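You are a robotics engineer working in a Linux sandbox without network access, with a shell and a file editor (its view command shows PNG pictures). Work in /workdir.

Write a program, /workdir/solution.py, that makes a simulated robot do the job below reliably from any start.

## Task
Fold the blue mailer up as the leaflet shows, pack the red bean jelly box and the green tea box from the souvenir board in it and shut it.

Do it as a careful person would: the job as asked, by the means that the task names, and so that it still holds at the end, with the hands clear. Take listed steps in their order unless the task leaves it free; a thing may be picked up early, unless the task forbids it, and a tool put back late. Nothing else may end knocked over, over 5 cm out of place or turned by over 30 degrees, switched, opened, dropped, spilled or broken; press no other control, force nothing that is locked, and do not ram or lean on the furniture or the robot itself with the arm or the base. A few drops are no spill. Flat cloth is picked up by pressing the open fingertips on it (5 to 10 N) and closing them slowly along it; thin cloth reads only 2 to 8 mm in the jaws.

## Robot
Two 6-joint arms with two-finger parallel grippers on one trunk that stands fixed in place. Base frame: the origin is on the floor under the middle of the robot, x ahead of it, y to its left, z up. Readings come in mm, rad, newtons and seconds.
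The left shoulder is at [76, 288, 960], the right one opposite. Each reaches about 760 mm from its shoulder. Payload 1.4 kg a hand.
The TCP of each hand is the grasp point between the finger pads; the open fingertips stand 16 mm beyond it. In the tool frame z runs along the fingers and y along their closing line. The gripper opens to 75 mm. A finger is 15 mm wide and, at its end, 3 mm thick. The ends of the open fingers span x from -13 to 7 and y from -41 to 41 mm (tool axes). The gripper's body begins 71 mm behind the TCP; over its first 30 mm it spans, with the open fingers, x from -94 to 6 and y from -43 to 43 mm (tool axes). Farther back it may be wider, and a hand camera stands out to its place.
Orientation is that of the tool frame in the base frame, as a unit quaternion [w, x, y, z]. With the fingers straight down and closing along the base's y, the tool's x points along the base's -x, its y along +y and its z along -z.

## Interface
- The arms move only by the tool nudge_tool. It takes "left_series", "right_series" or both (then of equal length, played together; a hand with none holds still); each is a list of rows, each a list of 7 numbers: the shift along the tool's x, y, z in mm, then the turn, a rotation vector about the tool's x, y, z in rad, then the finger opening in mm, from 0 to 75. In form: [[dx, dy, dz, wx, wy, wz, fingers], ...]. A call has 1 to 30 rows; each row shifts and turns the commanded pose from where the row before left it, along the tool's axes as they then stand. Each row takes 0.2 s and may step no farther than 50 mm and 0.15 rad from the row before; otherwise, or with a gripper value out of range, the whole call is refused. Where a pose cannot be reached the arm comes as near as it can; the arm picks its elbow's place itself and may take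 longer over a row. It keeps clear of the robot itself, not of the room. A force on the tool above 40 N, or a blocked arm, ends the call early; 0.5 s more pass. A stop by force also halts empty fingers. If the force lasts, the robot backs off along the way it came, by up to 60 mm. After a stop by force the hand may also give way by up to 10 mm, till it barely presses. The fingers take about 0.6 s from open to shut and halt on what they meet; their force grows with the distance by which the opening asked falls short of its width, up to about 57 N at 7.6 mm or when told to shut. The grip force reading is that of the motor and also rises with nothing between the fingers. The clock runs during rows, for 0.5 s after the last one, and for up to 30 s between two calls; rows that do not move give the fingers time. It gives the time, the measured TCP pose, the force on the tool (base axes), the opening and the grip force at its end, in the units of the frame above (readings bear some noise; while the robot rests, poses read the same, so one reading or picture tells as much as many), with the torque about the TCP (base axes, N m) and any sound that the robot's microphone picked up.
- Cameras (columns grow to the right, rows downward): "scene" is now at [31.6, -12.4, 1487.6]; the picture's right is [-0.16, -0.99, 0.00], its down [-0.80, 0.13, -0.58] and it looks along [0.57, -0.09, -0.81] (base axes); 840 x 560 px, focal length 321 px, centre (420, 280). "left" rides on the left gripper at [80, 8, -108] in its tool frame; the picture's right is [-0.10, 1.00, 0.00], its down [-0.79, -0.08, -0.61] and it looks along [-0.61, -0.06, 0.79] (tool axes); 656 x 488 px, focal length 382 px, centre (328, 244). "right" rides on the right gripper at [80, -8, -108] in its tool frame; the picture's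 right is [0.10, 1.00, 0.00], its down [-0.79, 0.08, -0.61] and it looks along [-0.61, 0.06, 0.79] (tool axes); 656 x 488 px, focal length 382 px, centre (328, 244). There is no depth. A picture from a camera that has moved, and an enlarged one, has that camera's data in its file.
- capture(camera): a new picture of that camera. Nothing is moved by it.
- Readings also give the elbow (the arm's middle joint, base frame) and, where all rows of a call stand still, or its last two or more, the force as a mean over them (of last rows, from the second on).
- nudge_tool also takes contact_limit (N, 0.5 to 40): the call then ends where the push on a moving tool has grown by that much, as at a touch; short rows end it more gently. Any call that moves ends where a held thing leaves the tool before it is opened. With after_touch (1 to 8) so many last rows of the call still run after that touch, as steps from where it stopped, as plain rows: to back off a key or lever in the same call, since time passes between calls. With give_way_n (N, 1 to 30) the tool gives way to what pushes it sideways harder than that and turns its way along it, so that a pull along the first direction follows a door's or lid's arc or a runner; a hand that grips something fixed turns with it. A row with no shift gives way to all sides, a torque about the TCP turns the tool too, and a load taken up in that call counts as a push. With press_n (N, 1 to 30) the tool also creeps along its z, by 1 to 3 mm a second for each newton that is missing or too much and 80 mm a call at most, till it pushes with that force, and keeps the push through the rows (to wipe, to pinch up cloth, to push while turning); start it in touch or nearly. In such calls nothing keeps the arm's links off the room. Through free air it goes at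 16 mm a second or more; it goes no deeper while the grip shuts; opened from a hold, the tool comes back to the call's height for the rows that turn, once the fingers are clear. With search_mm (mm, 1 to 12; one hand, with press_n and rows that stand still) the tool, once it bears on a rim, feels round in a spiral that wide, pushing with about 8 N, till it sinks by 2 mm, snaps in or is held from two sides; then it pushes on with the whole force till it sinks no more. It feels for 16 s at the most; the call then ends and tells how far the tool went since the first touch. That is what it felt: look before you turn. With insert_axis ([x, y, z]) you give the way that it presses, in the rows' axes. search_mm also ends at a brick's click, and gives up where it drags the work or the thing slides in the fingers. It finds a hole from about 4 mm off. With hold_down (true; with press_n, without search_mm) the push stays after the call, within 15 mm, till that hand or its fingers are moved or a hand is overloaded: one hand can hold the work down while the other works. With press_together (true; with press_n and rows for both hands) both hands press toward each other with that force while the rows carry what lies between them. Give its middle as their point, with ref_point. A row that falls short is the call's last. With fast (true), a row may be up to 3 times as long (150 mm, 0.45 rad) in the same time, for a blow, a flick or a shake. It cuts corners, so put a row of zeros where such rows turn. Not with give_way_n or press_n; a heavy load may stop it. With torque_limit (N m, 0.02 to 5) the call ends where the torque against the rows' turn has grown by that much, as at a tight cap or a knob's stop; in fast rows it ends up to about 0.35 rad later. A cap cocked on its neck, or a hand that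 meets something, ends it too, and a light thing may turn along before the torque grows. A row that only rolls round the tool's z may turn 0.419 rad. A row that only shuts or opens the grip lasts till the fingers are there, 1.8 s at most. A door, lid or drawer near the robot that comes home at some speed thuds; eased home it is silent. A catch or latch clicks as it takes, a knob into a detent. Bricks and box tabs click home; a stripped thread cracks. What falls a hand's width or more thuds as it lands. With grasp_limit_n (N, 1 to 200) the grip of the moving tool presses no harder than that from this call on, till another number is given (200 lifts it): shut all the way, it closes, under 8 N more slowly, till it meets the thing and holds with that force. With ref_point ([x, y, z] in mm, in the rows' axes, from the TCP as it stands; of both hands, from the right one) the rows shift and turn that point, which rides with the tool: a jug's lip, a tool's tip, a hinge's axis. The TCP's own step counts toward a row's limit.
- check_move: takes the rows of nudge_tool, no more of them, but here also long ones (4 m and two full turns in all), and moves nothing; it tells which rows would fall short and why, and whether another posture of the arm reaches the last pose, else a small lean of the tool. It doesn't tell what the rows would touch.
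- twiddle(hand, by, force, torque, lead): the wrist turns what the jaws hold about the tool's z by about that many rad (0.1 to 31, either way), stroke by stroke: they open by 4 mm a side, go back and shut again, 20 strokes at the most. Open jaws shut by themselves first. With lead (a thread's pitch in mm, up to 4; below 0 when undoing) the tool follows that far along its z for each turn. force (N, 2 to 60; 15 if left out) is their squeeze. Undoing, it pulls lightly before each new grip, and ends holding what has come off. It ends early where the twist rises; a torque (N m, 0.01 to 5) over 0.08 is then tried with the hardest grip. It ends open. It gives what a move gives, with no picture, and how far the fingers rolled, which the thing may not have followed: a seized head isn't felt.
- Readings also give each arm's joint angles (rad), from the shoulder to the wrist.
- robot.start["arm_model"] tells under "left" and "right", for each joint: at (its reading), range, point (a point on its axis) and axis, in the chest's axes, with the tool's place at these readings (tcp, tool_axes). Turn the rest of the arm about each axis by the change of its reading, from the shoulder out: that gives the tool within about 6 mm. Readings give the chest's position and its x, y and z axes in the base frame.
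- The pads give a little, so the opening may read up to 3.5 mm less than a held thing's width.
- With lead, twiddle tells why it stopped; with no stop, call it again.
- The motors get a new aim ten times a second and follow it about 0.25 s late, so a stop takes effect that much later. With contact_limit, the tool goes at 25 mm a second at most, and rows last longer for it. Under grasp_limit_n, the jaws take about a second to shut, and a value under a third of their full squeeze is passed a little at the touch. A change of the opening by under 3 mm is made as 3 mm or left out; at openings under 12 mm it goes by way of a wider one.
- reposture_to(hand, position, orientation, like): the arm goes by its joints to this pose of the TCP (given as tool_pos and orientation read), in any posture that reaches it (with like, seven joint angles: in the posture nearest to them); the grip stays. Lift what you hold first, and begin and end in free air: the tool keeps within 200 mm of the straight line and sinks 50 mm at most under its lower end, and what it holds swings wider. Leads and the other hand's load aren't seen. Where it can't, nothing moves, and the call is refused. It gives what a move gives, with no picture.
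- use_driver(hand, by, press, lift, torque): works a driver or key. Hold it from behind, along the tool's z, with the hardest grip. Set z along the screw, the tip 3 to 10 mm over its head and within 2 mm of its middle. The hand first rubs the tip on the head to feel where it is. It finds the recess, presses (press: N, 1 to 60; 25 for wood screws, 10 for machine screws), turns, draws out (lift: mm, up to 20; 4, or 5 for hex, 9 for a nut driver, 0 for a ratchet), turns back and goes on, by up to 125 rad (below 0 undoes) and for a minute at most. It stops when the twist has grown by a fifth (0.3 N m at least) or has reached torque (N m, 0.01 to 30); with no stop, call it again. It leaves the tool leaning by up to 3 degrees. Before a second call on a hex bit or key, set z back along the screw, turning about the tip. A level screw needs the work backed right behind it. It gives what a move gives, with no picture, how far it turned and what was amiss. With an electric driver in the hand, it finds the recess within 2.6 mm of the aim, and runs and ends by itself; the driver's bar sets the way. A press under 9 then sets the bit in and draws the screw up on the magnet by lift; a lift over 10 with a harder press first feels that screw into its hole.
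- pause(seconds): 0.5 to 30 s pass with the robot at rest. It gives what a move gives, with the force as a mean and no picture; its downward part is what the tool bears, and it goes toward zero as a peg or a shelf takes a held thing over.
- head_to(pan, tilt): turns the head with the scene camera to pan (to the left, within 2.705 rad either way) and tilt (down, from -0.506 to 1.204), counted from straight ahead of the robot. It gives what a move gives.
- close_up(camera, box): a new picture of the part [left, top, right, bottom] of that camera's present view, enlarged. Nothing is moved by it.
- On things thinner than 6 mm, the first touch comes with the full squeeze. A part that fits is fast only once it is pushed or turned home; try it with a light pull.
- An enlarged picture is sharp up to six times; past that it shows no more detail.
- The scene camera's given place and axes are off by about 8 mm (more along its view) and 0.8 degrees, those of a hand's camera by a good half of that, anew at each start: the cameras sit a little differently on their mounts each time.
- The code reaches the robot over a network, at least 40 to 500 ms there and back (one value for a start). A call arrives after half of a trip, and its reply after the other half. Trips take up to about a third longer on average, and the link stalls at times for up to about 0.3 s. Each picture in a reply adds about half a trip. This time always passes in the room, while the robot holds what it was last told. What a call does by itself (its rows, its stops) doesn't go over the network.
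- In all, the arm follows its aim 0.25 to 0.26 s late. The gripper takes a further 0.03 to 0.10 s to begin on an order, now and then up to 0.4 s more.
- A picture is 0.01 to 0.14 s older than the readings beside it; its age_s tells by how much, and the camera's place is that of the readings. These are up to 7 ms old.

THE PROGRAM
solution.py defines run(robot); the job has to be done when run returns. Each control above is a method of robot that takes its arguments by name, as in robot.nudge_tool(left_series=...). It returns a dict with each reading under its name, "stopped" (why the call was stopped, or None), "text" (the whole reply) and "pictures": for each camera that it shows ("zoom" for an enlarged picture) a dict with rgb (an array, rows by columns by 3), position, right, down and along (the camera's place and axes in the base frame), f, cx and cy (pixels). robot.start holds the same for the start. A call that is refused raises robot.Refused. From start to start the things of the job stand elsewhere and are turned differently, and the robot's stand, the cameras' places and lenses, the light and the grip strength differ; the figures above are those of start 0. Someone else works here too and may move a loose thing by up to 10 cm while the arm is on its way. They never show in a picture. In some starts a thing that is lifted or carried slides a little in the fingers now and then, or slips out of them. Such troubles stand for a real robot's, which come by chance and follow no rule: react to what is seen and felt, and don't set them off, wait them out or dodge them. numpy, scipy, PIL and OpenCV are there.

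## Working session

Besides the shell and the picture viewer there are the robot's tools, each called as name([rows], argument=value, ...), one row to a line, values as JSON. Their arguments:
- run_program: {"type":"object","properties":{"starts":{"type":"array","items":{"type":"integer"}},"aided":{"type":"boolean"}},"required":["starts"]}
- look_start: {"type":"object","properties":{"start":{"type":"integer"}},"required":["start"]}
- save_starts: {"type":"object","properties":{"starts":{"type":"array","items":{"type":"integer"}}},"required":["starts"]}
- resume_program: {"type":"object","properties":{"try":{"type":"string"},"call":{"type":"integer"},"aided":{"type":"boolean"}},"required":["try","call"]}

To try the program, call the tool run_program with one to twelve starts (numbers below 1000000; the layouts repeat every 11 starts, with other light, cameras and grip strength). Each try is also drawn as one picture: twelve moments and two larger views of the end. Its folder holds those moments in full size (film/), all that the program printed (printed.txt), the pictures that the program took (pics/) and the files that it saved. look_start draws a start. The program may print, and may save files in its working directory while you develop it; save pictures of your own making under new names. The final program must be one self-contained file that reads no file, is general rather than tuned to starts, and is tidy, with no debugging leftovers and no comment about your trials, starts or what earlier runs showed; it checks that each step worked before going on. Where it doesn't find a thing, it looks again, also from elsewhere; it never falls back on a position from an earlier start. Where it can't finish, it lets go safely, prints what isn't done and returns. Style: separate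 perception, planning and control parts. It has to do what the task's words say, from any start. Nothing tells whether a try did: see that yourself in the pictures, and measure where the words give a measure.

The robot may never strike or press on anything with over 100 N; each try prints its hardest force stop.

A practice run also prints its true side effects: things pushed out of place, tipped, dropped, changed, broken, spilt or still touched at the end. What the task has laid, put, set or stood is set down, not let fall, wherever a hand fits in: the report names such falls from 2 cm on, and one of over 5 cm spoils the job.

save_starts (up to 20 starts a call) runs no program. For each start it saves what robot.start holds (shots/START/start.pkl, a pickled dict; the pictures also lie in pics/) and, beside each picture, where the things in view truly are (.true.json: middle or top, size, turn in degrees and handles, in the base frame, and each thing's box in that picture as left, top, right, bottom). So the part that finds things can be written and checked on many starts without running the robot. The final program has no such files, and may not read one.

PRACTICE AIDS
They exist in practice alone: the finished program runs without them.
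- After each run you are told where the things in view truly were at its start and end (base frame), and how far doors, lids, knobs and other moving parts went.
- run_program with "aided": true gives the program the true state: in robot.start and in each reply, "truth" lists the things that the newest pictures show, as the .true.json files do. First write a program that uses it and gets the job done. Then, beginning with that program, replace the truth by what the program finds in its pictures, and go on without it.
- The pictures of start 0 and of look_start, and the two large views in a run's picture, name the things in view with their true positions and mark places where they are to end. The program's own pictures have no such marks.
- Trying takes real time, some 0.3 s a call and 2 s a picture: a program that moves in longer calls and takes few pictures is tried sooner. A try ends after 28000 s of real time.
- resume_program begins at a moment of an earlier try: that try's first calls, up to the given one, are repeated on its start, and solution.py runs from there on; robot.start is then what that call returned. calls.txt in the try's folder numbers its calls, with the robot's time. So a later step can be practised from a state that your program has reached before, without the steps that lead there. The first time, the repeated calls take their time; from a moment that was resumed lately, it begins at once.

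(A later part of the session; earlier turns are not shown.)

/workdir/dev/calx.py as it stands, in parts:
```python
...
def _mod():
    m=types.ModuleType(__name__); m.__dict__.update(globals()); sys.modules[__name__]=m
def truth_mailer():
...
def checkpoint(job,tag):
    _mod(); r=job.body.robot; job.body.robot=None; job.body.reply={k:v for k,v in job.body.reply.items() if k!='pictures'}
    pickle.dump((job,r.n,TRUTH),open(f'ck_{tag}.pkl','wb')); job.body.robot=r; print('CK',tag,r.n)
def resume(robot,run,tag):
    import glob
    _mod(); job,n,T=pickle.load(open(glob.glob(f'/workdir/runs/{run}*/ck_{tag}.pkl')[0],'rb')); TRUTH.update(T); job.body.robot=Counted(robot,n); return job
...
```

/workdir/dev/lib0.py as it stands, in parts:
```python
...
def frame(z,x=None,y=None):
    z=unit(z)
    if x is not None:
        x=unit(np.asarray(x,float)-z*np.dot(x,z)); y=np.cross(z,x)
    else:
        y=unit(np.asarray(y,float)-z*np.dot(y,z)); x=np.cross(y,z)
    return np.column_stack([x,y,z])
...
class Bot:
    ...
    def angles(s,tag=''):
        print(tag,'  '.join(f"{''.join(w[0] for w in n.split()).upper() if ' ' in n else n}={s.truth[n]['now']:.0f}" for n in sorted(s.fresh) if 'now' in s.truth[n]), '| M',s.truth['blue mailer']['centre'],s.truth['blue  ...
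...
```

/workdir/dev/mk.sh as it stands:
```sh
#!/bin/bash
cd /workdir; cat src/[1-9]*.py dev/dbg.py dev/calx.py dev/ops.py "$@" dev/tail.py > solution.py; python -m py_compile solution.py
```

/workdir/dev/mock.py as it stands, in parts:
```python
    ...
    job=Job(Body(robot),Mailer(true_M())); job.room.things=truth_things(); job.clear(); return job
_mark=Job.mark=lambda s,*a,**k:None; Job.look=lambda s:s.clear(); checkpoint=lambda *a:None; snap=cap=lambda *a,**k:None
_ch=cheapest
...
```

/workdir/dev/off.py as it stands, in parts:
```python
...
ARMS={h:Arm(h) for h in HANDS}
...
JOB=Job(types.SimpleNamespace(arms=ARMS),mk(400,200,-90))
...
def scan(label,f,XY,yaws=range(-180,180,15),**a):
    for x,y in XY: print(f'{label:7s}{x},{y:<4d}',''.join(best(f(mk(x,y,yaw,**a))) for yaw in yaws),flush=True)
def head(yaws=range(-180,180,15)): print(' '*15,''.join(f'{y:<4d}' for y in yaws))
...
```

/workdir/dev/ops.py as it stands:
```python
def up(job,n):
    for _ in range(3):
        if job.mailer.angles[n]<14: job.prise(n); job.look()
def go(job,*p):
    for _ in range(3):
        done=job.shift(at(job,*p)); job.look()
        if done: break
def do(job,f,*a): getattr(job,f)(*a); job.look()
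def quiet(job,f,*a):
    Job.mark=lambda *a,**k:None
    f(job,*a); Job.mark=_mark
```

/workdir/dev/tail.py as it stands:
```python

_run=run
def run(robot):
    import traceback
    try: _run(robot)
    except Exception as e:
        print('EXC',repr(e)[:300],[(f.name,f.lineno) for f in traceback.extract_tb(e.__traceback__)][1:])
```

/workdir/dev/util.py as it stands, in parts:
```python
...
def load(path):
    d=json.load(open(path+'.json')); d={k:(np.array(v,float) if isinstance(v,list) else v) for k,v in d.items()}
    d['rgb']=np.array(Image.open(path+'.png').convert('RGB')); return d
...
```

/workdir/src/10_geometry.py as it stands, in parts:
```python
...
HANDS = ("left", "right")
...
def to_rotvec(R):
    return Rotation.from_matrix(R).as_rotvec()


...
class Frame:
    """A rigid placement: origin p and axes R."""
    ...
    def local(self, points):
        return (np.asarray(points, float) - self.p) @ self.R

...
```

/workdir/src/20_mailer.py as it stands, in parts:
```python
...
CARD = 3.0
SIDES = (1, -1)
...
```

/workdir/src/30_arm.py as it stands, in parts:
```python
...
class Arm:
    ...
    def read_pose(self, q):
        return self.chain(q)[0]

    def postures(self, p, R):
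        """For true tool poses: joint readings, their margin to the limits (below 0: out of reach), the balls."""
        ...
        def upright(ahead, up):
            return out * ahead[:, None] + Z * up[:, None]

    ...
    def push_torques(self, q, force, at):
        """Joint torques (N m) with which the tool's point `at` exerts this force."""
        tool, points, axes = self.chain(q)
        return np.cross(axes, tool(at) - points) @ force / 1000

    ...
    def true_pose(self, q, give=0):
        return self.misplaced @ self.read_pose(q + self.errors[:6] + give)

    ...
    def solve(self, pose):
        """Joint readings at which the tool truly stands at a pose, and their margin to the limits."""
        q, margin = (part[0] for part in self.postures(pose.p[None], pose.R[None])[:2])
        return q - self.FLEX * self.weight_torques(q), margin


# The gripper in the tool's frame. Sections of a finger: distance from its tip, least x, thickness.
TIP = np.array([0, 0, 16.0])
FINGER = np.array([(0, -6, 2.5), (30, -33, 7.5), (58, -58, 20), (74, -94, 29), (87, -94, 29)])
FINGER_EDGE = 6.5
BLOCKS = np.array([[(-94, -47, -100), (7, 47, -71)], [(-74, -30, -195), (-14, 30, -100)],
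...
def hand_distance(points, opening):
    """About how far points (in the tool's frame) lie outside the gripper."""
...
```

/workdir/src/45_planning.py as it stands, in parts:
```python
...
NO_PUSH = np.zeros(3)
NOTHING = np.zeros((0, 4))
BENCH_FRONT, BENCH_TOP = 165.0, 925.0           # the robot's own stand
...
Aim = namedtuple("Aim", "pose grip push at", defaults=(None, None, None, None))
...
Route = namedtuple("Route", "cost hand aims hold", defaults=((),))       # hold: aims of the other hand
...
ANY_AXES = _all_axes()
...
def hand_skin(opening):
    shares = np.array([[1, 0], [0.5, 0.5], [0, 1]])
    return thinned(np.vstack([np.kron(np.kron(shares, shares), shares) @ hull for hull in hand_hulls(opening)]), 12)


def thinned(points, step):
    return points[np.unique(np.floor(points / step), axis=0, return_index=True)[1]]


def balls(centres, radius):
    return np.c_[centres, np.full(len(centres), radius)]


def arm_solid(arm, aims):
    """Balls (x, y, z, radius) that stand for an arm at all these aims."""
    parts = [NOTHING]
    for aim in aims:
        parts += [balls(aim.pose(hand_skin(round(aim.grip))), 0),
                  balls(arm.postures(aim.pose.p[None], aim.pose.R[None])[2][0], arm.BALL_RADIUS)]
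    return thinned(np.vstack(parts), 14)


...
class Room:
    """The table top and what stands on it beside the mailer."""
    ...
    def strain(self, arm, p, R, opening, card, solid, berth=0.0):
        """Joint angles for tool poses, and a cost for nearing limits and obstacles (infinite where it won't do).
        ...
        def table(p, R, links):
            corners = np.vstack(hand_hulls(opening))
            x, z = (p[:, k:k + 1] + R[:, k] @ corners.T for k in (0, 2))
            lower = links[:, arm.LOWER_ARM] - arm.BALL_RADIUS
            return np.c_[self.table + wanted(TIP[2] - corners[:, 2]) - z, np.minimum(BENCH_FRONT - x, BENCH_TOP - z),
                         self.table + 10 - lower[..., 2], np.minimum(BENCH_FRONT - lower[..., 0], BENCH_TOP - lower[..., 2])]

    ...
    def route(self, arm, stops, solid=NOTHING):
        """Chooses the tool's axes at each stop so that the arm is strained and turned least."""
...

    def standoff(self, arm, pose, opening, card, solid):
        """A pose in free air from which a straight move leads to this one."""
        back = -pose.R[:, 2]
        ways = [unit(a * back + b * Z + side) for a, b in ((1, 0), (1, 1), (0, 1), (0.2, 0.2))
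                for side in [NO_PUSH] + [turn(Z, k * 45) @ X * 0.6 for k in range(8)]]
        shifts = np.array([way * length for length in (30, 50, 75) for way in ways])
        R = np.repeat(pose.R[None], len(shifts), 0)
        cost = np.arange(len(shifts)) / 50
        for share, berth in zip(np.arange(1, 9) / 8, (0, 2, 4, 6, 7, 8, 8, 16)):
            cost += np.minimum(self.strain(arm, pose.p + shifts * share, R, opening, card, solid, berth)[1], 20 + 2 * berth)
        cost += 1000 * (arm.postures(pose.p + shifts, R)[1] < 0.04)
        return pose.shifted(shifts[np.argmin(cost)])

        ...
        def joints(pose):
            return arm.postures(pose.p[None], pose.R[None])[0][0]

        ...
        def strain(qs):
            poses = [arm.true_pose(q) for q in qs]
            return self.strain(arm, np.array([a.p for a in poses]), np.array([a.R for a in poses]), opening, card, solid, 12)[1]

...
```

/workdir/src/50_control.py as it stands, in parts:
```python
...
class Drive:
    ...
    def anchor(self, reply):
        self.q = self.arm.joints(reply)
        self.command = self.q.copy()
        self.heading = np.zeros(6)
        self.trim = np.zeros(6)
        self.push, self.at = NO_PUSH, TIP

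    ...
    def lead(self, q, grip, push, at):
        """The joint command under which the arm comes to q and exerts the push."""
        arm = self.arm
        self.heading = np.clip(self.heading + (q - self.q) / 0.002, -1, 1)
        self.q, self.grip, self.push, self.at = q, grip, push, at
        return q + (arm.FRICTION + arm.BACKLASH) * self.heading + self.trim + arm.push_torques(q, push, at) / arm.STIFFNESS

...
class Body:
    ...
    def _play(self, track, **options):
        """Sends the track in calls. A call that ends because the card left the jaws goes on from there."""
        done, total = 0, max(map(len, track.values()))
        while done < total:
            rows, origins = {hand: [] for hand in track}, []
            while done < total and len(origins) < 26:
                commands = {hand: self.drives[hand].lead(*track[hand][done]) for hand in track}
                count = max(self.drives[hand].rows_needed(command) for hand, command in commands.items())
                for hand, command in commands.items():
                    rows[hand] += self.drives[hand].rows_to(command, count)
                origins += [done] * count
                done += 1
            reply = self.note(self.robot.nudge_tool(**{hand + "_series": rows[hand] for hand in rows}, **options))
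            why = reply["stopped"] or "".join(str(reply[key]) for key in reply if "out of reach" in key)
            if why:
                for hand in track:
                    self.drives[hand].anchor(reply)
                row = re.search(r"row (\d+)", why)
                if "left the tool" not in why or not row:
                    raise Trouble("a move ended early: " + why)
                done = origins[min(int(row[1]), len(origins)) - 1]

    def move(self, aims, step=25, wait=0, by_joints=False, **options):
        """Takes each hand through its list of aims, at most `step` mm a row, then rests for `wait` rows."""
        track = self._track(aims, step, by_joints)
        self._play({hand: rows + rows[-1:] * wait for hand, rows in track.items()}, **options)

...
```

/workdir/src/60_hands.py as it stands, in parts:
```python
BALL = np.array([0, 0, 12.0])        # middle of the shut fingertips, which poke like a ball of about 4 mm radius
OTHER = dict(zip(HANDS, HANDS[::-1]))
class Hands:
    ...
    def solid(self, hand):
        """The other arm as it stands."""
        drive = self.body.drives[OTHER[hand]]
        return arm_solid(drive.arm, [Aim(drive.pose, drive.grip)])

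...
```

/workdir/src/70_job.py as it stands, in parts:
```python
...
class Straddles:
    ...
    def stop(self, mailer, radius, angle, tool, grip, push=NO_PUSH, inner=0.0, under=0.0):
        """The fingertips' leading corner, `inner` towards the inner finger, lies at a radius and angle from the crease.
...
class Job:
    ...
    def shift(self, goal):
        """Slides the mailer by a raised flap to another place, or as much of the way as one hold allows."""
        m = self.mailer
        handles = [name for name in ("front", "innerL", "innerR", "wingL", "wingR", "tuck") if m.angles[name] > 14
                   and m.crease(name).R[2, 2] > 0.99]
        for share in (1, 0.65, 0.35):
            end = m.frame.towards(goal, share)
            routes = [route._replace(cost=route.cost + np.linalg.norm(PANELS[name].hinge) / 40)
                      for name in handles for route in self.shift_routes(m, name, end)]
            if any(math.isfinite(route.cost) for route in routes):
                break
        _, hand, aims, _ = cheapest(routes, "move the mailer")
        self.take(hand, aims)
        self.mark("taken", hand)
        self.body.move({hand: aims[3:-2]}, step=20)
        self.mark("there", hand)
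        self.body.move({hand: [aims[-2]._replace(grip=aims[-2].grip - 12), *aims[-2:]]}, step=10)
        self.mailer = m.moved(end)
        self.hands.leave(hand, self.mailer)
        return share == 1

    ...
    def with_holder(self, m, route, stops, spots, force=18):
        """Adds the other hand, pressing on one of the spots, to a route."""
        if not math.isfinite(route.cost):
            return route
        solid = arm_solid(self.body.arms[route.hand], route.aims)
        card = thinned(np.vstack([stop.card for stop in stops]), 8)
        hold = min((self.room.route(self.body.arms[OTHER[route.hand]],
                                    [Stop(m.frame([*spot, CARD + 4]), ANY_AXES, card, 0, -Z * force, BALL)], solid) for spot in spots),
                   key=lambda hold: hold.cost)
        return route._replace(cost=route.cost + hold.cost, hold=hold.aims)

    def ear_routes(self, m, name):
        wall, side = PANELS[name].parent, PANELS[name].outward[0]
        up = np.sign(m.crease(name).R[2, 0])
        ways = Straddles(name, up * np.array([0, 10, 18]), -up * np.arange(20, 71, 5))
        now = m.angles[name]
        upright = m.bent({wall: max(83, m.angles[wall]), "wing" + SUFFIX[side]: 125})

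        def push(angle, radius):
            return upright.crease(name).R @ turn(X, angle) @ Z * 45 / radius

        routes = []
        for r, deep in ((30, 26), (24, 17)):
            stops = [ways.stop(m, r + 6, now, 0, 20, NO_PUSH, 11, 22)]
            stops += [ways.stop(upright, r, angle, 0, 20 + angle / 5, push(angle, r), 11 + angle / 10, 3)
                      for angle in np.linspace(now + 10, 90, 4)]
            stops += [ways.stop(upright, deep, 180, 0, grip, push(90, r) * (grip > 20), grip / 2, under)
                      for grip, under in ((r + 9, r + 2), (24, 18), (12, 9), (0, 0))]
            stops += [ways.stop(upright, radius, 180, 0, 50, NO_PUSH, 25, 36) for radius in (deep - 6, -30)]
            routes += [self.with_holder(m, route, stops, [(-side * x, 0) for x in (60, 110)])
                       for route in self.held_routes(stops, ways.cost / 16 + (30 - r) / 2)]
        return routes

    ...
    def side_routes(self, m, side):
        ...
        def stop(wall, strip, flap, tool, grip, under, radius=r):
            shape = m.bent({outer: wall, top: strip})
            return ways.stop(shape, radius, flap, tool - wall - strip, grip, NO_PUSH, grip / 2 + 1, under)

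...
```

resume_program(try="036_start10", call=135, aided=true)

```text
start 10: the program ran to its end; ended at 417 s after 45 calls; force stops 0; side effects: parcel is still touched; picture: runs/037_start10/film.png
truly, at the start (base frame, mm): blue mailer middle [426.0, 267.0, 747.0], turned -61.0 degrees; red bean jelly box middle [577.0, -98.0, 762.0], turned 8.0 degrees; blue mailer inside top [430.0, 269.0, 748.0], turned -61.0 degrees; green tea box middle [564.0, -5.0, 761.0], turned 8.0 degrees; blue mailer front wall middle [349.0, 224.0, 747.0], turned to 0.0 degrees (shut 90.0, open 0.0); blue mailer left front ear middle [294.0, 325.0, 747.0], turned to -0.0 degrees (shut 90.0, open 0.0); blue mailer left outer wall middle [365.0, 377.0, 747.0], turned to -0.0 degrees (shut 90.0, open 0.0); blue mailer right front ear middle [406.0, 124.0, 747.0], turned to -0.0 degrees (shut 90.0, open 0.0); blue mailer left wall top middle [347.0, 409.0, 747.0], turned to 0.0 degrees (shut 90.0, open 0.0); blue mailer left inner wall middle [330.0, 439.0, 747.0], turned to 0.0 degrees (shut 90.0, open 0.0); blue mailer right outer wall middle [488.0, 157.0, 747.0], turned to -0.0 degrees (shut 90.0, open 0.0); blue mailer back wall middle [504.0, 311.0, 747.0], turned to -0.0 degrees (shut 90.0, open 0.0); blue mailer left back ear middle [447.0, 411.0, 747.0], turned to 0.0 degrees (shut 90.0, open 0.0); blue mailer right wall top middle [505.0, 126.0, 747.0], turned to 0.0 degrees (shut 90.0, open 0.0); blue mailer right back ear middle [559.0, 210.0, 747.0], turned to 0.0 degrees (shut 90.0, open 0.0); blue mailer right inner wall middle [523.0, 95.0, 747.0], turned to 0.0 degrees (shut 90.0, open 0.0)
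truly, at the end (base frame, mm): blue mailer middle [418.0, 227.0, 747.0], turned 3.0 degrees; red bean jelly box middle [577.0, -98.0, 762.0], turned 8.0 degrees; blue mailer inside top [418.0, 231.0, 748.0], turned 3.0 degrees; green tea box middle [564.0, -5.0, 761.0], turned 8.0 degrees; blue mailer left outer wall middle [293.0, 221.0, 747.0], turned to 0.0 degrees (shut 90.0, open 0.0); blue mailer left front ear middle [307.0, 140.0, 764.0], turned to -0.0 degrees (shut 90.0, open 0.0); blue mailer left back ear middle [299.0, 310.0, 747.0], turned to 1.3 degrees (shut 90.0, open 0.0); blue mailer front wall middle [422.0, 144.0, 765.0], turned to 33.3 degrees (shut 90.0, open 0.0); blue mailer back wall middle [414.0, 317.0, 747.0], turned to -0.0 degrees (shut 90.0, open 0.0); blue mailer left inner wall middle [223.0, 218.0, 757.0], turned to 16.8 degrees (shut 90.0, open 0.0); blue mailer left lid wing middle [330.0, 400.0, 771.0], turned to 95.4 degrees (shut 90.0, open 0.0); blue mailer lid middle [410.0, 404.0, 747.0], turned to 0.1 degrees (shut 90.0, open 0.0); blue mailer right outer wall middle [544.0, 233.0, 747.0], turned to 0.0 degrees (shut 90.0, open 0.0); blue mailer right front ear middle [537.0, 151.0, 764.0], turned to -0.0 degrees (shut 90.0, open 0.0); blue mailer right back ear middle [529.0, 321.0, 747.0], turned to 0.1 degrees (shut 90.0, open 0.0); blue mailer right lid wing middle [490.0, 408.0, 771.0], turned to 95.2 degrees (shut 90.0, open 0.0)
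truly, parts that move: blue mailer front wall turns from 90 (shut) to 0 (open) degrees: 0 at the start, 0 to 79.2 on the way, 33.3 at the end; blue mailer left front ear turns from 90 (shut) to 0 (open) degrees: -0 at the start, -0 to -0 on the way, -0 at the end; blue mailer left outer wall turns from 90 (shut) to 0 (open) degrees: -0 at the start, -0.1 to 0.6 on the way, 0 at the end; blue mailer right front ear turns from 90 (shut) to 0 (open) degrees: -0 at the start, -0 to -0 on the way, -0 at the end; blue mailer left wall top turns from 90 (shut) to 0 (open) degrees: 0 at the start, -0.5 to 0.5 on the way, 0.5 at the end; blue mailer left inner wall turns from 90 (shut) to 0 (open) degrees: 0 at the start, -0.1 to 16.9 on the way, 16.8 at the end; blue mailer right outer wall turns from 90 (shut) to 0 (open) degrees: -0 at the start, -0.1 to 0.1 on the way, 0 at the end; blue mailer back wall turns from 90 (shut) to 0 (open) degrees: -0 at the start, -0.1 to 1.8 on the way, -0 at the end
LOOK  front=33 innerL=17 wingL=96 wingR=96 x=408 y=263
LOOK  front=33 innerL=17 tuck=21 wingL=96 wingR=96 x=404 y=259
pinch [[-35.2 256.3  41.5] g2/56] tuck=48 x=408 y=253
turned [[-35.1 195.2  40.4] g2/56] tuck=129 x=405 yaw=-2
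press [[-32.6 178.3   8.6] g12/8] tuck=172 x=412 y=259
LOOK  front=33 innerL=17 tuck=94 wingL=95 wingR=95 x=418 y=227 yaw=3
CK a 177
EXC Trouble("a move ended early: row 5 (row 5: the arm would meet the robot's body; short by 9.0 mm and 0.017 rad)") [('run', 1351), ('quiet', 1347), ('do', 1344), ('lift_lid', 1110), ('reach', 875), ('move', 829), ('_play', 823)]
```

```bash
cd /workdir && cat > tmp/t.py <<'E'
exec(open('/workdir/dev/off.py').read())
L=pickle.load(open('/workdir/runs/037_start10/log.pkl','rb')); a=ARMS['right']
for D,r in L[-2:]:
    q,c,push=D['right']; print(np.degrees(q),np.degrees(c),np.degrees(a.joints(r)),push)
    for v in (q,c,a.joints(r)):
        P=a.read_pose(v); B=a.postures(P.p[None],P.R[None])[2][0]; print('  ',P.p,P.R[:,2]*10,P.R[:,0]*10,hand_distance(P.local(B),0)[:11], B[[3,8,10]].ravel())
print(L[-1][1]['left_tool_pos'])
E
python tmp/t.py
```

```text
[ 68.4  55.   91.  -14.2 -18.3 -79.2] [ 68.8  55.7  90.4 -14.6 -18.7 -79.7] [ 70.2  54.1  91.2 -12.8 -17.8 -77.1] [0. 0. 0.]
   [360.3 205.1 790.3] [ 5.5  5.4 -6.3] [ 7.4 -6.7  0.7] [363.2 328.4 304.1 289.6 239.4 189.3 139.3  89.8  41.5   6.4 -28.7] [ 147.   -80.4 1111.5  215.7   93.3  941.9  236.   144.5  892.7]
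   [359.  208.5 788.7] [ 5.6  5.4 -6.3] [ 7.4 -6.7  0.7] [365.  329.7 304.7 289.4 239.2 189.1 139.1  89.5  41.3   6.3 -28.7] [ 146.3  -78.  1108.7  213.8   95.7  938.7  233.9  147.3  889.7]
   [342.  212.2 792.2] [ 5.3  5.6 -6.4] [ 7.5 -6.6  0.4] [361.5 327.2 303.4 290.  239.7 189.6 139.6  90.   41.7   6.5 -28.7] [ 139.3  -80.  1114.9  203.3   97.6  947.5  221.7  148.9  897.6]
[ 69.4  61.3  84.  -13.3 -19.  -78.4] [ 69.8  69.6  87.9  -7.2 -14.9 -75.6] [ 71.4  60.7  85.  -13.3 -18.8 -76.1] [  0.   0. -18.]
   [358.3 224.5 767.6] [ 5.5  5.4 -6.3] [ 7.4 -6.7  0.6] [379.9 340.2 309.6 289.4 239.2 189.  139.   89.4  41.2   6.2 -28.7] [ 148.4  -64.4 1086.7  214.8  112.4  919.4  234.1  163.8  870. ]
   [317.9 157.  649. ] [ 4.1  3.6 -8.4] [ 7.6 -6.4  0.9] [365.8 329.5 303.3 290.8 240.5 190.4 140.5  91.2  42.7   7.  -28.7] [ 152.4  -49.  1052.   204.    91.   848.6  216.6  125.4  784.4]
   [337.9 230.3 766.1] [ 5.3  5.6 -6.4] [ 7.5 -6.7  0.3] [377.4 338.6 309.  289.3 239.1 189.  139.   89.5  41.3   6.3 -28.7] [ 139.8  -62.9 1089.3  199.7  114.9  920.6  217.1  166.6  870.8]
[282.7, 487.4, 982.2]
```

```bash
cd /workdir && cat > tmp/t.py <<'E'
exec(open('/workdir/dev/off.py').read())
np.set_printoptions(precision=2)
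L=pickle.load(open('/workdir/runs/036_start10/log.pkl','rb'))
print([ (k,r['stopped']) for k,(D,r) in enumerate(L) if r.get('stopped')])
for h in HANDS:
    a=ARMS[h]; last=None; n=0
    for k,(D,r) in enumerate(L):
        q,c,push=D[h]; j=a.joints(r)
        if last is not None and np.abs(c-last).max()<.1: continue
        last=c; P=a.read_pose(j); C=a.read_pose(c)
        if P.p[2]>785 and not push.any():
            n+=1
            w,x,y,z=r[h+'_orientation']; Rr=Rotation.from_quat([x,y,z,w]).as_matrix()
            if h=='right' or n%6==0: print(h[0],k,P.p.round(),'aim-is',np.degrees(q-j),'model err',(P.p-r[h+'_tool_pos']).round(1),np.degrees(np.linalg.norm(to_rotvec(Rr.T@P.R))).round(2))
E
python tmp/t.py
```

```text
[]
l 15 [281. 486. 984.] aim-is [ 0.11  0.15 -0.26  0.08 -0.18 -0.11] model err [ 0.2 -0.1 -0.1] 0.06
l 35 [283. 259. 829.] aim-is [-0.02  0.66  0.5   0.26 -0.05  0.27] model err [0.2 0.3 0.3] 0.16
l 48 [282. 487. 986.] aim-is [ 0.    0.15  0.14 -0.15 -0.01  0.29] model err [0.2 0.1 0.2] 0.07
l 70 [280. 487. 985.] aim-is [-0.11  0.26 -0.15 -0.15 -0.13 -0.17] model err [-0.1 -0.4  0.3] 0.1
l 91 [601. 311. 834.] aim-is [ 0.14 -0.81  0.42 -0.51 -0.38 -0.04] model err [-0.4 -0.4 -0.3] 0.1
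l 106 [292. 274. 847.] aim-is [ 0.69  1.17 -0.11 -0.74 -0.6   0.39] model err [ 0.  -0.2  0.1] 0.16
l 126 [369. 497. 795.] aim-is [ 0.34 -0.28  0.07 -0.93 -2.01  0.84] model err [-0.3  0.2 -0.2] 0.06
l 140 [279. 486. 982.] aim-is [-0.29  0.38 -0.84  0.14  0.1   0.11] model err [-0.3 -0.3 -0.1] 0.18
l 152 [377. 324. 945.] aim-is [ 0.7   0.27  0.51 -1.09 -0.67  0.04] model err [-0.4 -0.2 -0.4] 0.07
l 169 [384. 216. 820.] aim-is [ 0.01  0.44 -0.33 -0.05  1.2   0.08] model err [-0.2 -0.2 -0.1] 0.09
l 189 [467.  84. 835.] aim-is [ 0.11  0.3  -0.58  0.49 -0.35  0.33] model err [-0.3  0.4 -0.3] 0.17
l 204 [291. 207. 851.] aim-is [ 0.54  0.51 -0.44 -0.3  -0.49  0.44] model err [0.2 0.5 0.4] 0.14
l 224 [275. 394. 816.] aim-is [-0.17 -0.1  -0.7   0.27  0.22 -0.03] model err [ 0.1 -0.3  0.2] 0.1
r 0 [ 301. -401.  955.] aim-is [0. 0. 0. 0. 0. 0.] model err [0.3 0.2 0.2] 0.17
r 4 [ 282. -487.  985.] aim-is [ 0.    0.04  0.14 -0.15  0.01 -0.  ] model err [0.3 0.1 0.2] 0.09
r 141 [373. 149. 789.] aim-is [ 0.02  0.16 -0.38  0.1   0.04 -0.06] model err [-0.1  0.1  0.6] 0.06
r 155 [372. 149. 788.] aim-is [ 0.2  -0.35  0.13 -0.17 -0.76 -0.11] model err [-0.3  0.1 -0.5] 0.14
r 157 [ 280. -488.  984.] aim-is [ 0.17  0.15 -0.26  0.08  0.3   0.11] model err [ 0.1  0.5 -0.5] 0.12
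r 158 [281. 151. 799.] aim-is [-0.11  0.3  -0.58  0.41 -0.05 -0.05] model err [-0.4  0.2  0.3] 0.06
r 173 [282. 150. 798.] aim-is [ 0.01 -0.5   0.74 -0.78  0.18 -0.05] model err [ 0.5 -0.1  0.3] 0.08
r 175 [ 281. -487.  983.] aim-is [ 0.17 -0.02 -0.26 -0.03 -0.1   0.11] model err [0.1 0.2 0. ] 0.15
r 176 [299. 147. 869.] aim-is [ 0.1   0.02 -0.23  0.13 -0.29 -0.02] model err [ 0.  -0.4 -0.1] 0.03
r 177 [281. 204. 800.] aim-is [-0.03  0.11  0.03  0.23 -0.08 -0.17] model err [0.3 0.2 0.6] 0.09
r 191 [282. 202. 796.] aim-is [ 0.09 -0.18 -0.26  0.36 -0.02  0.23] model err [0.  0.1 0.4] 0.14
r 193 [ 368. -418.  963.] aim-is [ 0.39 -0.02 -0.37  0.13 -0.31  0.04] model err [ 0.   0.1 -0.1] 0.12
r 194 [ 280. -486.  984.] aim-is [ 0.29  0.26 -0.38 -0.15 -0.27  0.17] model err [-0.1  0.3 -0.2] 0.06
r 206 [444. 128. 810.] aim-is [-0.32  0.21 -0.5   0.36  0.07 -0.15] model err [ 0.1  0.1 -0. ] 0.09
r 207 [403. 178. 794.] aim-is [-0.04  0.32 -0.67  0.15  0.11  0.27] model err [-0.3  0.6  0.3] 0.13
r 218 [404. 179. 795.] aim-is [-0.04 -0.08  0.07  0.05  0.51 -0.07] model err [0.1 0.5 0.6] 0.11
r 220 [ 323. -474.  975.] aim-is [ 0.11  0.36 -0.45  0.03  0.09 -0.15] model err [0.  0.2 0.3] 0.1
r 221 [ 280. -487.  985.] aim-is [ 0.4   0.44 -0.38 -0.03 -0.27  0.11] model err [0.1 0.2 0.2] 0.06
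r 222 [408. 162. 786.] aim-is [-0.29  0.41 -0.49 -0.09  0.07 -0.04] model err [-0.1  0.  -0.7] 0.14
r 233 [413. 162. 786.] aim-is [ 0.12 -0.05 -0.09  0.84 -0.21  0.13] model err [0.2 0.2 0.8] 0.2
r 235 [ 279. -488.  984.] aim-is [ 0.4   0.44 -0.55  0.08  0.13  0.29] model err [-0.3  0.  -0.1] 0.19
```

```bash
cd /workdir && sed -i 's/036_start10/037_start10/; s/n%6==0/n%3==0/' tmp/t.py && python tmp/t.py | cut -c1-90; tail -5 runs/037_start10/calls.txt | cut -c1-200; python - <<'E'
import pickle
L=pickle.load(open('/workdir/runs/037_start10/log.pkl','rb'))
for D,r in L[-3:]: print({k:v for k,v in r.items() if not k.startswith(('left_','truth','chest'))})
E
```

```text
[(5, 'stopped in row 2 (left hand): the held thing left the tool; the commanded pose is no
l 10 [436. 128. 811.] aim-is [ 0.11 -0.09 -0.05  0.13  0.29 -0.05] model err [-0.2 -0.3 -0
l 13 [372. 530. 794.] aim-is [ 0.14  0.03 -0.35  0.22  0.21 -0.09] model err [0.2 0.1 0.3]
l 23 [282. 488. 985.] aim-is [ 0.   -0.31  0.42 -0.32 -0.18  0.11] model err [-0.1  0.2  0
l 34 [355. 425. 868.] aim-is [-0.02  0.69 -0.31 -0.2   0.18 -0.19] model err [-0.5  0.1 -0
r 0 [ 282. -487.  985.] aim-is [ 0.11  0.04  0.14 -0.15  0.01 -0.  ] model err [-0.1  0.  
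r 36 [455.  90. 812.] aim-is [-1.55  0.58 -1.03 -0.73 -0.75 -1.73] model err [ 0.3 -0.   0
r 37 [342. 212. 792.] aim-is [-1.79  0.9  -0.21 -1.4  -0.49 -2.07] model err [-0.5 -0.1 -0
176 405.6 s nudge_tool
177 406.0 s capture
178 412.6 s nudge_tool
179 414.6 s nudge_tool
180 416.6 s nudge_tool
{'stopped': None, 'time_s': 412.6, 'right_tool_pos': [455.1, 90.4, 811.8], 'right_orientation': [-0.332, 0.774, -0.516, 0.155], 'right_force': [-1.4, -1.9, 1.5], 'right_wrist_torque': [-0.05, 0.11, -0.03], 'right_grip_width': 0.0, 'right_grasp_force': 43.0, 'right_joint angles': [0.925, 0.813, 0.0, 1.623, -0.01, 1.827, -1.136], 'right_elbow': [186.9, -131.2, 1141.2], "right joints allow a turn about the tool's z of": [3.316, -0.873], 'head pan, tilt': [0.559, 1.052]}
{'stopped': None, 'time_s': 414.6, 'right_tool_pos': [342.5, 212.3, 792.6], 'right_orientation': [-0.389, 0.85, -0.315, 0.166], 'right_force': [0.2, 0.2, 1.1], 'right_wrist_torque': [-0.08, 0.1, -0.06], 'right_grip_width': 0.0, 'right_grasp_force': 42.7, 'right_joint angles': [1.225, 0.944, 0.0, 1.592, -0.223, 1.881, -1.346], 'right_elbow': [139.1, -80.1, 1115.0], "right joints allow a turn about the tool's z of": [3.491, -0.698], 'head pan, tilt': [0.559, 1.052]}
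{'stopped': None, 'time_s': 416.6, 'right_tool_pos': [337.5, 230.5, 765.8], 'right_orientation': [-0.391, 0.848, -0.315, 0.166], 'right_force': [-1.8, -6.9, 8.9], 'right_wrist_torque': [-0.09, 0.04, 0.04], 'right_grip_width': 0.0, 'right_grasp_force': 43.4, 'right_joint angles': [1.246, 1.059, 0.0, 1.484, -0.232, 1.899, -1.328], 'right_elbow': [140.0, -63.0, 1089.1], 'right hand out of reach, approached as far as the arm can': "row 5 (row 5: the arm would meet the robot's body; short by 9.0 mm and 0.017 rad)", "right joints allow a turn about the tool's z of": [3.491, 0.0], 'head pan, tilt': [0.559, 1.052]}
```

```bash
cd /workdir && python - <<'E'
import pickle
L=pickle.load(open('/workdir/runs/037_start10/log.pkl','rb')); print(L[5][1]['stopped'])
s=open('src/50_control.py').read()
s=s.replace('''                for hand in track:
                    self.drives[hand].anchor(reply)
''','''                for hand, drive in self.drives.items():
                    if hand not in track and drive.push.any():
                        track[hand] = [(drive.q, drive.grip, drive.push, drive.at)] * total
                    drive.anchor(reply)
''')
open('src/50_control.py','w').write(s)
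s=open('src/45_planning.py').read()
s=s.replace('''    def standoff(self''','''    def press(self, arm, point, force, card, solid):
        """The route on which the shut fingertips press down on a point, as hard as the arm's command may lead."""
        p = point - ANY_AXES @ BALL
        q, cost = self.strain(arm, p, ANY_AXES, 0, card, solid)
        best = Route(math.inf, arm.hand, [])
        for k in np.argsort(cost + ANY_AXES[:, 2, 2])[:40]:
            for share in (1, 0.8, 0.6):
                if cost[k] + 15 * (1 - share) < best.cost - 0.1:
                    push = -Z * force * share
                    led = q[k] + arm.push_torques(q[k], push, BALL) / arm.STIFFNESS
                    pose = arm.true_pose(led)
                    _, margin, links = arm.postures(pose.p[None], pose.R[None])
                    lower = links[0, arm.LOWER_ARM] - arm.BALL_RADIUS
                    if margin[0] > 0.04 and np.maximum(lower[:, 0] - BENCH_FRONT, lower[:, 2] - BENCH_TOP).min() > 18:
                        best = Route(cost[k] + 15 * (1 - share), arm.hand, [Aim(Frame(p[k], ANY_AXES[k]), 0, push, BALL)])
        return best

    def standoff(self''')
open('src/45_planning.py','w').write(s)
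s=open('src/60_hands.py').read()
line=[l for l in s.split('\n') if l.startswith('BALL')][0]
s=s.replace(line+'\n',''); open('src/60_hands.py','w').write(s)
s=open('src/30_arm.py').read()
s=s.replace("FINGER = np.array([(0, -6",line+"\nFINGER = np.array([(0, -6"); open('src/30_arm.py','w').write(s)
s=open('src/70_job.py').read()
a=s.index("        hold = min((self.room.route("); b=s.index("        return route._replace(cost=route.cost + hold.cost")
s=s[:a]+'''        hold = min((self.room.press(self.body.arms[OTHER[route.hand]], m.frame([*spot, CARD + 4]), force, card, solid) for spot in spots),
                   key=lambda hold: hold.cost)
'''+s[b:]
open('src/70_job.py','w').write(s)
E
cat > dev/e18.py <<'E'
def run(robot):
    job=resume(robot,'037','a'); job.body.drives['right'].anchor(job.body.reply)
    quiet(job,do,'lift_lid'); quiet(job,do,'fold_wall','back'); checkpoint(job,'f'); do(job,'fold_wall','front'); checkpoint(job,'g')
    go(job,410,250,-78); checkpoint(job,'c')
    for n in ('bearL','fearL','fearR'): do(job,'fold_ear',n)
    checkpoint(job,'d')
E
dev/mk.sh dev/e18.py
```

```text
stopped in row 2 (left hand): the held thing left the tool; the commanded pose is now the measured one
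```

resume_program(try="037_start10", call=177, aided=true)

```text
start 10: the program ran to its end; ended at 539 s after 53 calls; force stops 0; side effects: parcel right side is still touched; parcel front is still touched; picture: runs/038_start10/film.png
truly, at the start (base frame, mm): blue mailer middle [426.0, 267.0, 747.0], turned -61.0 degrees; red bean jelly box middle [577.0, -98.0, 762.0], turned 8.0 degrees; blue mailer inside top [430.0, 269.0, 748.0], turned -61.0 degrees; green tea box middle [564.0, -5.0, 761.0], turned 8.0 degrees; blue mailer front wall middle [349.0, 224.0, 747.0], turned to 0.0 degrees (shut 90.0, open 0.0); blue mailer left front ear middle [294.0, 325.0, 747.0], turned to -0.0 degrees (shut 90.0, open 0.0); blue mailer left outer wall middle [365.0, 377.0, 747.0], turned to -0.0 degrees (shut 90.0, open 0.0); blue mailer right front ear middle [406.0, 124.0, 747.0], turned to -0.0 degrees (shut 90.0, open 0.0); blue mailer left wall top middle [347.0, 409.0, 747.0], turned to 0.0 degrees (shut 90.0, open 0.0); blue mailer left inner wall middle [330.0, 439.0, 747.0], turned to 0.0 degrees (shut 90.0, open 0.0); blue mailer right outer wall middle [488.0, 157.0, 747.0], turned to -0.0 degrees (shut 90.0, open 0.0); blue mailer back wall middle [504.0, 311.0, 747.0], turned to -0.0 degrees (shut 90.0, open 0.0); blue mailer left back ear middle [447.0, 411.0, 747.0], turned to 0.0 degrees (shut 90.0, open 0.0); blue mailer right wall top middle [505.0, 126.0, 747.0], turned to 0.0 degrees (shut 90.0, open 0.0); blue mailer right back ear middle [559.0, 210.0, 747.0], turned to 0.0 degrees (shut 90.0, open 0.0); blue mailer right inner wall middle [523.0, 95.0, 747.0], turned to 0.0 degrees (shut 90.0, open 0.0)
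truly, at the end (base frame, mm): blue mailer middle [420.0, 229.0, 747.0], turned 3.0 degrees; red bean jelly box middle [577.0, -98.0, 762.0], turned 8.0 degrees; blue mailer inside top [419.0, 233.0, 748.0], turned 3.0 degrees; green tea box middle [564.0, -5.0, 761.0], turned 8.0 degrees; blue mailer right outer wall middle [546.0, 234.0, 747.0], turned to -0.0 degrees (shut 90.0, open 0.0); blue mailer right back ear middle [532.0, 299.0, 777.0], turned to -0.5 degrees (shut 90.0, open 0.0); blue mailer front wall middle [422.0, 168.0, 779.0], turned to 81.7 degrees (shut 90.0, open 0.0); blue mailer right inner wall middle [615.0, 238.0, 757.0], turned to 18.7 degrees (shut 90.0, open 0.0); blue mailer right front ear middle [537.0, 173.0, 778.0], turned to -0.0 degrees (shut 90.0, open 0.0); blue mailer right lid wing middle [497.0, 291.0, 868.0], turned to 95.4 degrees (shut 90.0, open 0.0); blue mailer back wall middle [417.0, 294.0, 778.0], turned to 74.5 degrees (shut 90.0, open 0.0); blue mailer left front ear middle [307.0, 163.0, 778.0], turned to -0.0 degrees (shut 90.0, open 0.0); blue mailer lid middle [416.0, 311.0, 864.0], turned to 6.4 degrees (shut 90.0, open 0.0); blue mailer tuck flap middle [417.0, 292.0, 923.0], turned to 87.9 degrees (shut 90.0, open 0.0); blue mailer left lid wing middle [337.0, 284.0, 868.0], turned to 95.4 degrees (shut 90.0, open 0.0); blue mailer left outer wall middle [294.0, 223.0, 747.0], turned to -0.0 degrees (shut 90.0, open 0.0)
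truly, parts that move: blue mailer front wall turns from 90 (shut) to 0 (open) degrees: 0 at the start, 0 to 81.7 on the way, 81.7 at the end; blue mailer left front ear turns from 90 (shut) to 0 (open) degrees: -0 at the start, -0 to -0 on the way, -0 at the end; blue mailer left outer wall turns from 90 (shut) to 0 (open) degrees: -0 at the start, -0.2 to 0.5 on the way, -0 at the end; blue mailer right front ear turns from 90 (shut) to 0 (open) degrees: -0 at the start, -0 to -0 on the way, -0 at the end; blue mailer left wall top turns from 90 (shut) to 0 (open) degrees: 0 at the start, 0 to 0.5 on the way, 0.4 at the end; blue mailer left inner wall turns from 90 (shut) to 0 (open) degrees: 0 at the start, 0 to 16.8 on the way, 16.8 at the end; blue mailer right outer wall turns from 90 (shut) to 0 (open) degrees: -0 at the start, -0 to 0.1 on the way, -0 at the end; blue mailer back wall turns from 90 (shut) to 0 (open) degrees: -0 at the start, -0 to 140.8 on the way, 74.5 at the end
LOOK  back=30 front=33 innerL=17 tuck=94 wingL=95 wingR=95 x=419 y=228 yaw=3
LOOK  back=74 front=30 innerL=17 lid=6 tuck=88 wingL=95 wingR=95 x=420 y=229 yaw=3
CK f 218
1 [[  49.1 -117.4   16.7] g0/43] innerR=19
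2 [[ 48.9 -92.5  45. ] g0/42] front=58
3 [[ 47.6 -69.2  53.7] g0/43] front=81
EXC Trouble('a move ended early: row 1 (row 1: the arm would meet the other arm; short by 9.0 mm and 0.0 rad)') [('run', 1368), ('do', 1362), ('fold_wall', 1174), ('move', 849), ('_play', 843)]
```

```bash
cd /workdir && python - <<'E'
s=open('src/30_arm.py').read()
s=s.replace('''

# The gripper in the tool's frame.''','''
    def led_pose(self, pose, force, at):
        """Where the command stands while the tool, at this pose, exerts a force."""
        q = self.solve(pose)[0]
        return self.true_pose(q + self.push_torques(q, force, at) / self.STIFFNESS)


# The gripper in the tool's frame.''',1)
open('src/30_arm.py','w').write(s)
s=open('src/45_planning.py').read()
a=s.index('    """Balls (x, y, z, radius) that stand for an arm'); b=s.index("    return thinned(np.vstack(parts), 14)")
s=s[:a]+'''    """Balls (x, y, z, radius) that stand for an arm, and for its command, at all these aims."""
    parts = [NOTHING]
    for aim in aims:
        for pose in [aim.pose] + ([arm.led_pose(aim.pose, aim.push, aim.at)] if np.any(aim.push) else []):
            parts += [balls(pose(hand_skin(round(aim.grip))), 0),
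                      balls(arm.postures(pose.p[None], pose.R[None])[2][0], arm.BALL_RADIUS)]
'''+s[b:]
a=s.index('        best = Route(math.inf, arm.hand, [])\n        for k in np.argsort'); b=s.index("    def standoff(self")
s=s[:a]+'''        tries = [(k, share) for k in np.argsort(cost + ANY_AXES[:, 2, 2])[:40] for share in (1, 0.8, 0.6) if np.isfinite(cost[k])]
        if not tries:
            return Route(math.inf, arm.hand, [])
        aims = [Aim(Frame(p[k], ANY_AXES[k]), 0, -Z * force * share, BALL) for k, share in tries]
        led = [arm.led_pose(aim.pose, aim.push, BALL) for aim in aims]
        cost = np.array([cost[k] + 15 * (1 - share) + 0.3 * ANY_AXES[k, 2, 2] for k, share in tries])
        cost += Room(0).strain(arm, np.array([a.p for a in led]), np.array([a.R for a in led]), 0, card[:0], solid)[1] / 4
        return Route(float(cost.min()), arm.hand, [aims[np.argmin(cost)]])

'''+s[b:]
s=s.replace("np.minimum(BENCH_FRONT - lower[..., 0], BENCH_TOP - lower[..., 2])]","np.minimum(BENCH_FRONT - lower[..., 0], BENCH_TOP - lower[..., 2]) + 18]")
open('src/45_planning.py','w').write(s)
s=open('src/60_hands.py').read()
s=s.replace("[Aim(drive.pose, drive.grip)]","[Aim(drive.pose, drive.grip, drive.push, drive.at)]"); open('src/60_hands.py','w').write(s)
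E
cat > dev/e18.py <<'E'
def run(robot):
    job=resume(robot,'038','f')
    do(job,'fold_wall','front'); checkpoint(job,'g')
    go(job,410,250,-78); checkpoint(job,'c')
    for n in ('bearL','fearL','fearR'): do(job,'fold_ear',n)
    checkpoint(job,'d')
E
python - <<'E'
s=open('/workdir/dev/mock.py').read()
s=s.replace("_mark=Job.mark=","""_resume=resume
def resume(robot,run,tag):
    job=_resume(robot,run,tag); job.body.robot=robot; robot.r=dict(job.body.reply)
    for d in job.body.drives.values(): d.anchor(robot.r)
    return job
_mark=Job.mark=""")
open('/workdir/dev/mock.py','w').write(s)
E
python - <<'E'
import pickletools,glob
d=open(glob.glob('/workdir/runs/038*/ck_f.pkl')[0],'rb').read(); print(d[:60])
E
python dev/mock.py dev/e18.py 10; dev/mk.sh dev/e18.py
```

```text
b'\x80\x04\x95\x0f>\x00\x00\x00\x00\x00\x00\x8c\n<run_path>\x94\x8c\x03Job\x94\x93\x94)\x81\x94}\x94(\x8c\x04body\x94h\x00\x8c\x04Body\x94\x93\x94)\x81\x94}'
start 10 EXC ModuleNotFoundError("No module named '<run_path>'") [('run', 2), ('resume', 26), ('resume', 44)]
0 calls 0s cpu 0
```

```bash
cd /workdir && sed -i "s/m.__dict__.update(globals()); sys.modules\[__name__\]=m/m.__dict__.update(globals()); sys.modules['<run_path>']=m/" dev/calx.py && python dev/mock.py dev/e18.py 10; dev/mk.sh dev/e18.py
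```

```text
start 10 [fold the front wall: r-0] [move the mailer: l7] [fold the ear bearL: l39] [fold the ear fearL: l1] [fold the ear fearR: r0] ok 70 calls 171s cpu 5
```

resume_program(try="038_start10", call=218, aided=true)

```text
start 10: the program ran to its end; ended at 597 s after 41 calls; force stops 0; side effects: none; picture: runs/039_start10/film.png
truly, at the start (base frame, mm): blue mailer middle [426.0, 267.0, 747.0], turned -61.0 degrees; red bean jelly box middle [577.0, -98.0, 762.0], turned 8.0 degrees; blue mailer inside top [430.0, 269.0, 748.0], turned -61.0 degrees; green tea box middle [564.0, -5.0, 761.0], turned 8.0 degrees; blue mailer front wall middle [349.0, 224.0, 747.0], turned to 0.0 degrees (shut 90.0, open 0.0); blue mailer left front ear middle [294.0, 325.0, 747.0], turned to -0.0 degrees (shut 90.0, open 0.0); blue mailer left outer wall middle [365.0, 377.0, 747.0], turned to -0.0 degrees (shut 90.0, open 0.0); blue mailer right front ear middle [406.0, 124.0, 747.0], turned to -0.0 degrees (shut 90.0, open 0.0); blue mailer left wall top middle [347.0, 409.0, 747.0], turned to 0.0 degrees (shut 90.0, open 0.0); blue mailer left inner wall middle [330.0, 439.0, 747.0], turned to 0.0 degrees (shut 90.0, open 0.0); blue mailer right outer wall middle [488.0, 157.0, 747.0], turned to -0.0 degrees (shut 90.0, open 0.0); blue mailer back wall middle [504.0, 311.0, 747.0], turned to -0.0 degrees (shut 90.0, open 0.0); blue mailer left back ear middle [447.0, 411.0, 747.0], turned to 0.0 degrees (shut 90.0, open 0.0); blue mailer right wall top middle [505.0, 126.0, 747.0], turned to 0.0 degrees (shut 90.0, open 0.0); blue mailer right back ear middle [559.0, 210.0, 747.0], turned to 0.0 degrees (shut 90.0, open 0.0);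 blue mailer right inner wall middle [523.0, 95.0, 747.0], turned to 0.0 degrees (shut 90.0, open 0.0)
truly, at the end (base frame, mm): blue mailer middle [403.0, 246.0, 747.0], turned -78.0 degrees; red bean jelly box middle [577.0, -98.0, 762.0], turned 8.0 degrees; blue mailer inside top [407.0, 247.0, 748.0], turned -78.0 degrees; green tea box middle [564.0, -5.0, 761.0], turned 8.0 degrees; blue mailer left inner wall middle [362.0, 438.0, 756.0], turned to 16.8 degrees (shut 90.0, open 0.0); blue mailer left front ear middle [315.0, 345.0, 777.0], turned to -1.0 degrees (shut 90.0, open 0.0); blue mailer left wall top middle [369.0, 405.0, 747.0], turned to 0.4 degrees (shut 90.0, open 0.0); blue mailer left lid wing middle [468.0, 342.0, 865.0], turned to 95.3 degrees (shut 90.0, open 0.0); blue mailer left outer wall middle [377.0, 370.0, 747.0], turned to 0.0 degrees (shut 90.0, open 0.0); blue mailer left back ear middle [448.0, 374.0, 775.0], turned to -0.5 degrees (shut 90.0, open 0.0); blue mailer tuck flap middle [501.0, 267.0, 918.0], turned to 87.9 degrees (shut 90.0, open 0.0); blue mailer front wall middle [339.0, 233.0, 778.0], turned to 73.3 degrees (shut 90.0, open 0.0); blue mailer lid middle [507.0, 269.0, 856.0], turned to 5.0 degrees (shut 90.0, open 0.0); blue mailer back wall middle [473.0, 261.0, 776.0], turned to 63.3 degrees (shut 90.0, open 0.0); blue mailer right lid wing middle [502.0, 186.0, 865.0], turned to 95.4 degrees (shut 90.0, open 0.0); blue mailer right front ear middle [363.0, 120.0, 777.0], turned to -1.0 degrees (shut 90.0, open 0.0)
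truly, parts that move: blue mailer front wall turns from 90 (shut) to 0 (open) degrees: 0 at the start, 0 to 137.8 on the way, 73.3 at the end; blue mailer left front ear turns from 90 (shut) to 0 (open) degrees: -0 at the start, -3.3 to -0 on the way, -1 at the end; blue mailer left outer wall turns from 90 (shut) to 0 (open) degrees: -0 at the start, -0.2 to -0 on the way, 0 at the end; blue mailer right front ear turns from 90 (shut) to 0 (open) degrees: -0 at the start, -3.7 to -0 on the way, -1 at the end; blue mailer left wall top turns from 90 (shut) to 0 (open) degrees: 0 at the start, 0 to 0.5 on the way, 0.4 at the end; blue mailer left inner wall turns from 90 (shut) to 0 (open) degrees: 0 at the start, 0 to 16.8 on the way, 16.8 at the end; blue mailer right outer wall turns from 90 (shut) to 0 (open) degrees: -0 at the start, -0.1 to -0 on the way, 0 at the end; blue mailer back wall turns from 90 (shut) to 0 (open) degrees: -0 at the start, -0 to 140.8 on the way, 63.3 at the end
1 [[  49.2 -118.5   16. ] g0/42] back=74 front=30 innerR=19 lid=6 wingR=95 x=420 y=229 yaw=3
2 [[ 49.3 -92.9  45.5] g0/43] front=58 tuck=88
3 [[ 47.1 -67.   54.6] g0/44] front=82 wingL=95
4 [[ 47.6 -48.1  52.1] g0/43] front=101
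5 [[ 47.8 -32.1  47.5] g0/43] front=121
6 [[ 47.4 -20.8  37.3] g0/43] fearL=-3 fearR=-4 front=138
7 [[ 49.6 -41.8  46.9] g0/43] fearL=-1 fearR=-1 front=110
8 [[ 48.9 -61.   51.5] g0/43] front=89
9 [[ 48.7 -89.6  73.2] g0/43] front=73
LOOK  back=74 front=73 innerL=17 lid=6 tuck=88 wingL=95 wingR=95 x=420 y=229 yaw=3
CK g 245
taken [[ 25.7 -67.5  40.2] g2/56] 
there [[-78.2 -18.1  41.5] g2/56] back=63 lid=5 x=403 y=246 yaw=-78
LOOK  back=63 front=73 innerL=17 lid=5 tuck=88 wingL=95 wingR=95 x=403 y=246 yaw=-78
CK c 259
EXC Trouble('no way was found to fold the ear bearL') [('run', 1372), ('do', 1364), ('fold_ear', 1217), ('cheapest', 971)]
```

```bash
cd /workdir && python - <<'E'
s=open('src/70_job.py').read()
s=s.replace('''            stops = [ways.stop(m, r + 6, now, 0, 20, NO_PUSH, 11, 22)]
''','''            stops = [ways.stop(upright, r + 6, now, 0, 20, NO_PUSH, 11, 18 + upright.angles[wall] - m.angles[wall])]
''')
s=s.replace("self.body.move({hand: aims[3:-2]}, step=20)","self.body.move({hand: aims[3:-2]}, step=20 if m.angles[\"back\"] < 50 else 6)")
open('src/70_job.py','w').write(s)
E
cat > tmp/t.py <<'E'
exec(open('/workdir/dev/off.py').read())
Y_=range(-135,-29,15); head(Y_); XY=((400,100),(400,200),(450,150))
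for n in ('bearL','bearR','fearL','fearR'): scan(n,lambda m:JOB.ear_routes(m,n),XY,Y_,front=73,back=72,innerL=18,innerR=18,**W)
for sd in SIDES: scan(str(sd),lambda m:JOB.side_routes(m,sd),XY,Y_,front=73,back=72,innerL=18,innerR=18,**W,**E)
E
time python tmp/t.py
```

```text
                -135-120-105-90 -75 -60 -45 -30 
bearL  400,100   .   .   .  l1  l1  l16 l16  .  
bearL  400,200   .   .   .  l6  l1  l1  l16  .  
bearL  450,150   .   .   .   .  l1  l12 l16 l19 
bearR  400,100  r16 r16 r16 r16  .   .   .   .  
bearR  400,200  r16 r16 r16 r16  .   .   .   .  
bearR  450,150  r16 r16 r16 r16  .   .   .   .  
fearL  400,100  l1  l1  l1  l1  l1   .   .   .  
fearL  400,200  l1  l1  l1  l1  l1   .   .   .  
fearL  450,150  l4  l1  l1  l1  l0  l1  l8   .  
fearR  400,100   .   .  r1  r0  r0  r1  r1   .  
fearR  400,200   .   .  r1  r0  r0  r0  r1   .  
fearR  450,150  r7  r1  r0  r0  r0  r0   .   .  
1      400,100   .   .   .  r9  r9  r9  r11  .  
1      400,200   .   .   .  r9  r9  r9   .   .  
1      450,150   .   .  r16 r9  r9  r9   .   .  
-1     400,100   .  l10 l10 l10  .   .   .   .  
-1     400,200   .   .  l10 l10  .   .   .   .  
-1     450,150   .   .  l10 l10 l10  .   .   .  
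real	0m22.838s
user	0m22.176s
sys	0m0.532s
```

```bash
cd /workdir && cat > dev/e18.py <<'E'
def run(robot):
    job=resume(robot,'039','g')
    go(job,405,195,-88); checkpoint(job,'c')
    for n in ('bearL','fearL','fearR','bearR'): do(job,'fold_ear',n)
    checkpoint(job,'d')
E
python dev/mock.py dev/e18.py 10; dev/mk.sh dev/e18.py
```

```text
start 10 [move the mailer: l6] [fold the ear bearL: l3] [fold the ear fearL: l1] [fold the ear fearR: r0] EXC Trouble('no way was found to fold the ear bearR') [('run', 4), ('do', 8), ('fold_ear', 253), ('cheapest', 32), ('cheapest', 7)]
56 calls 142s cpu 3
```

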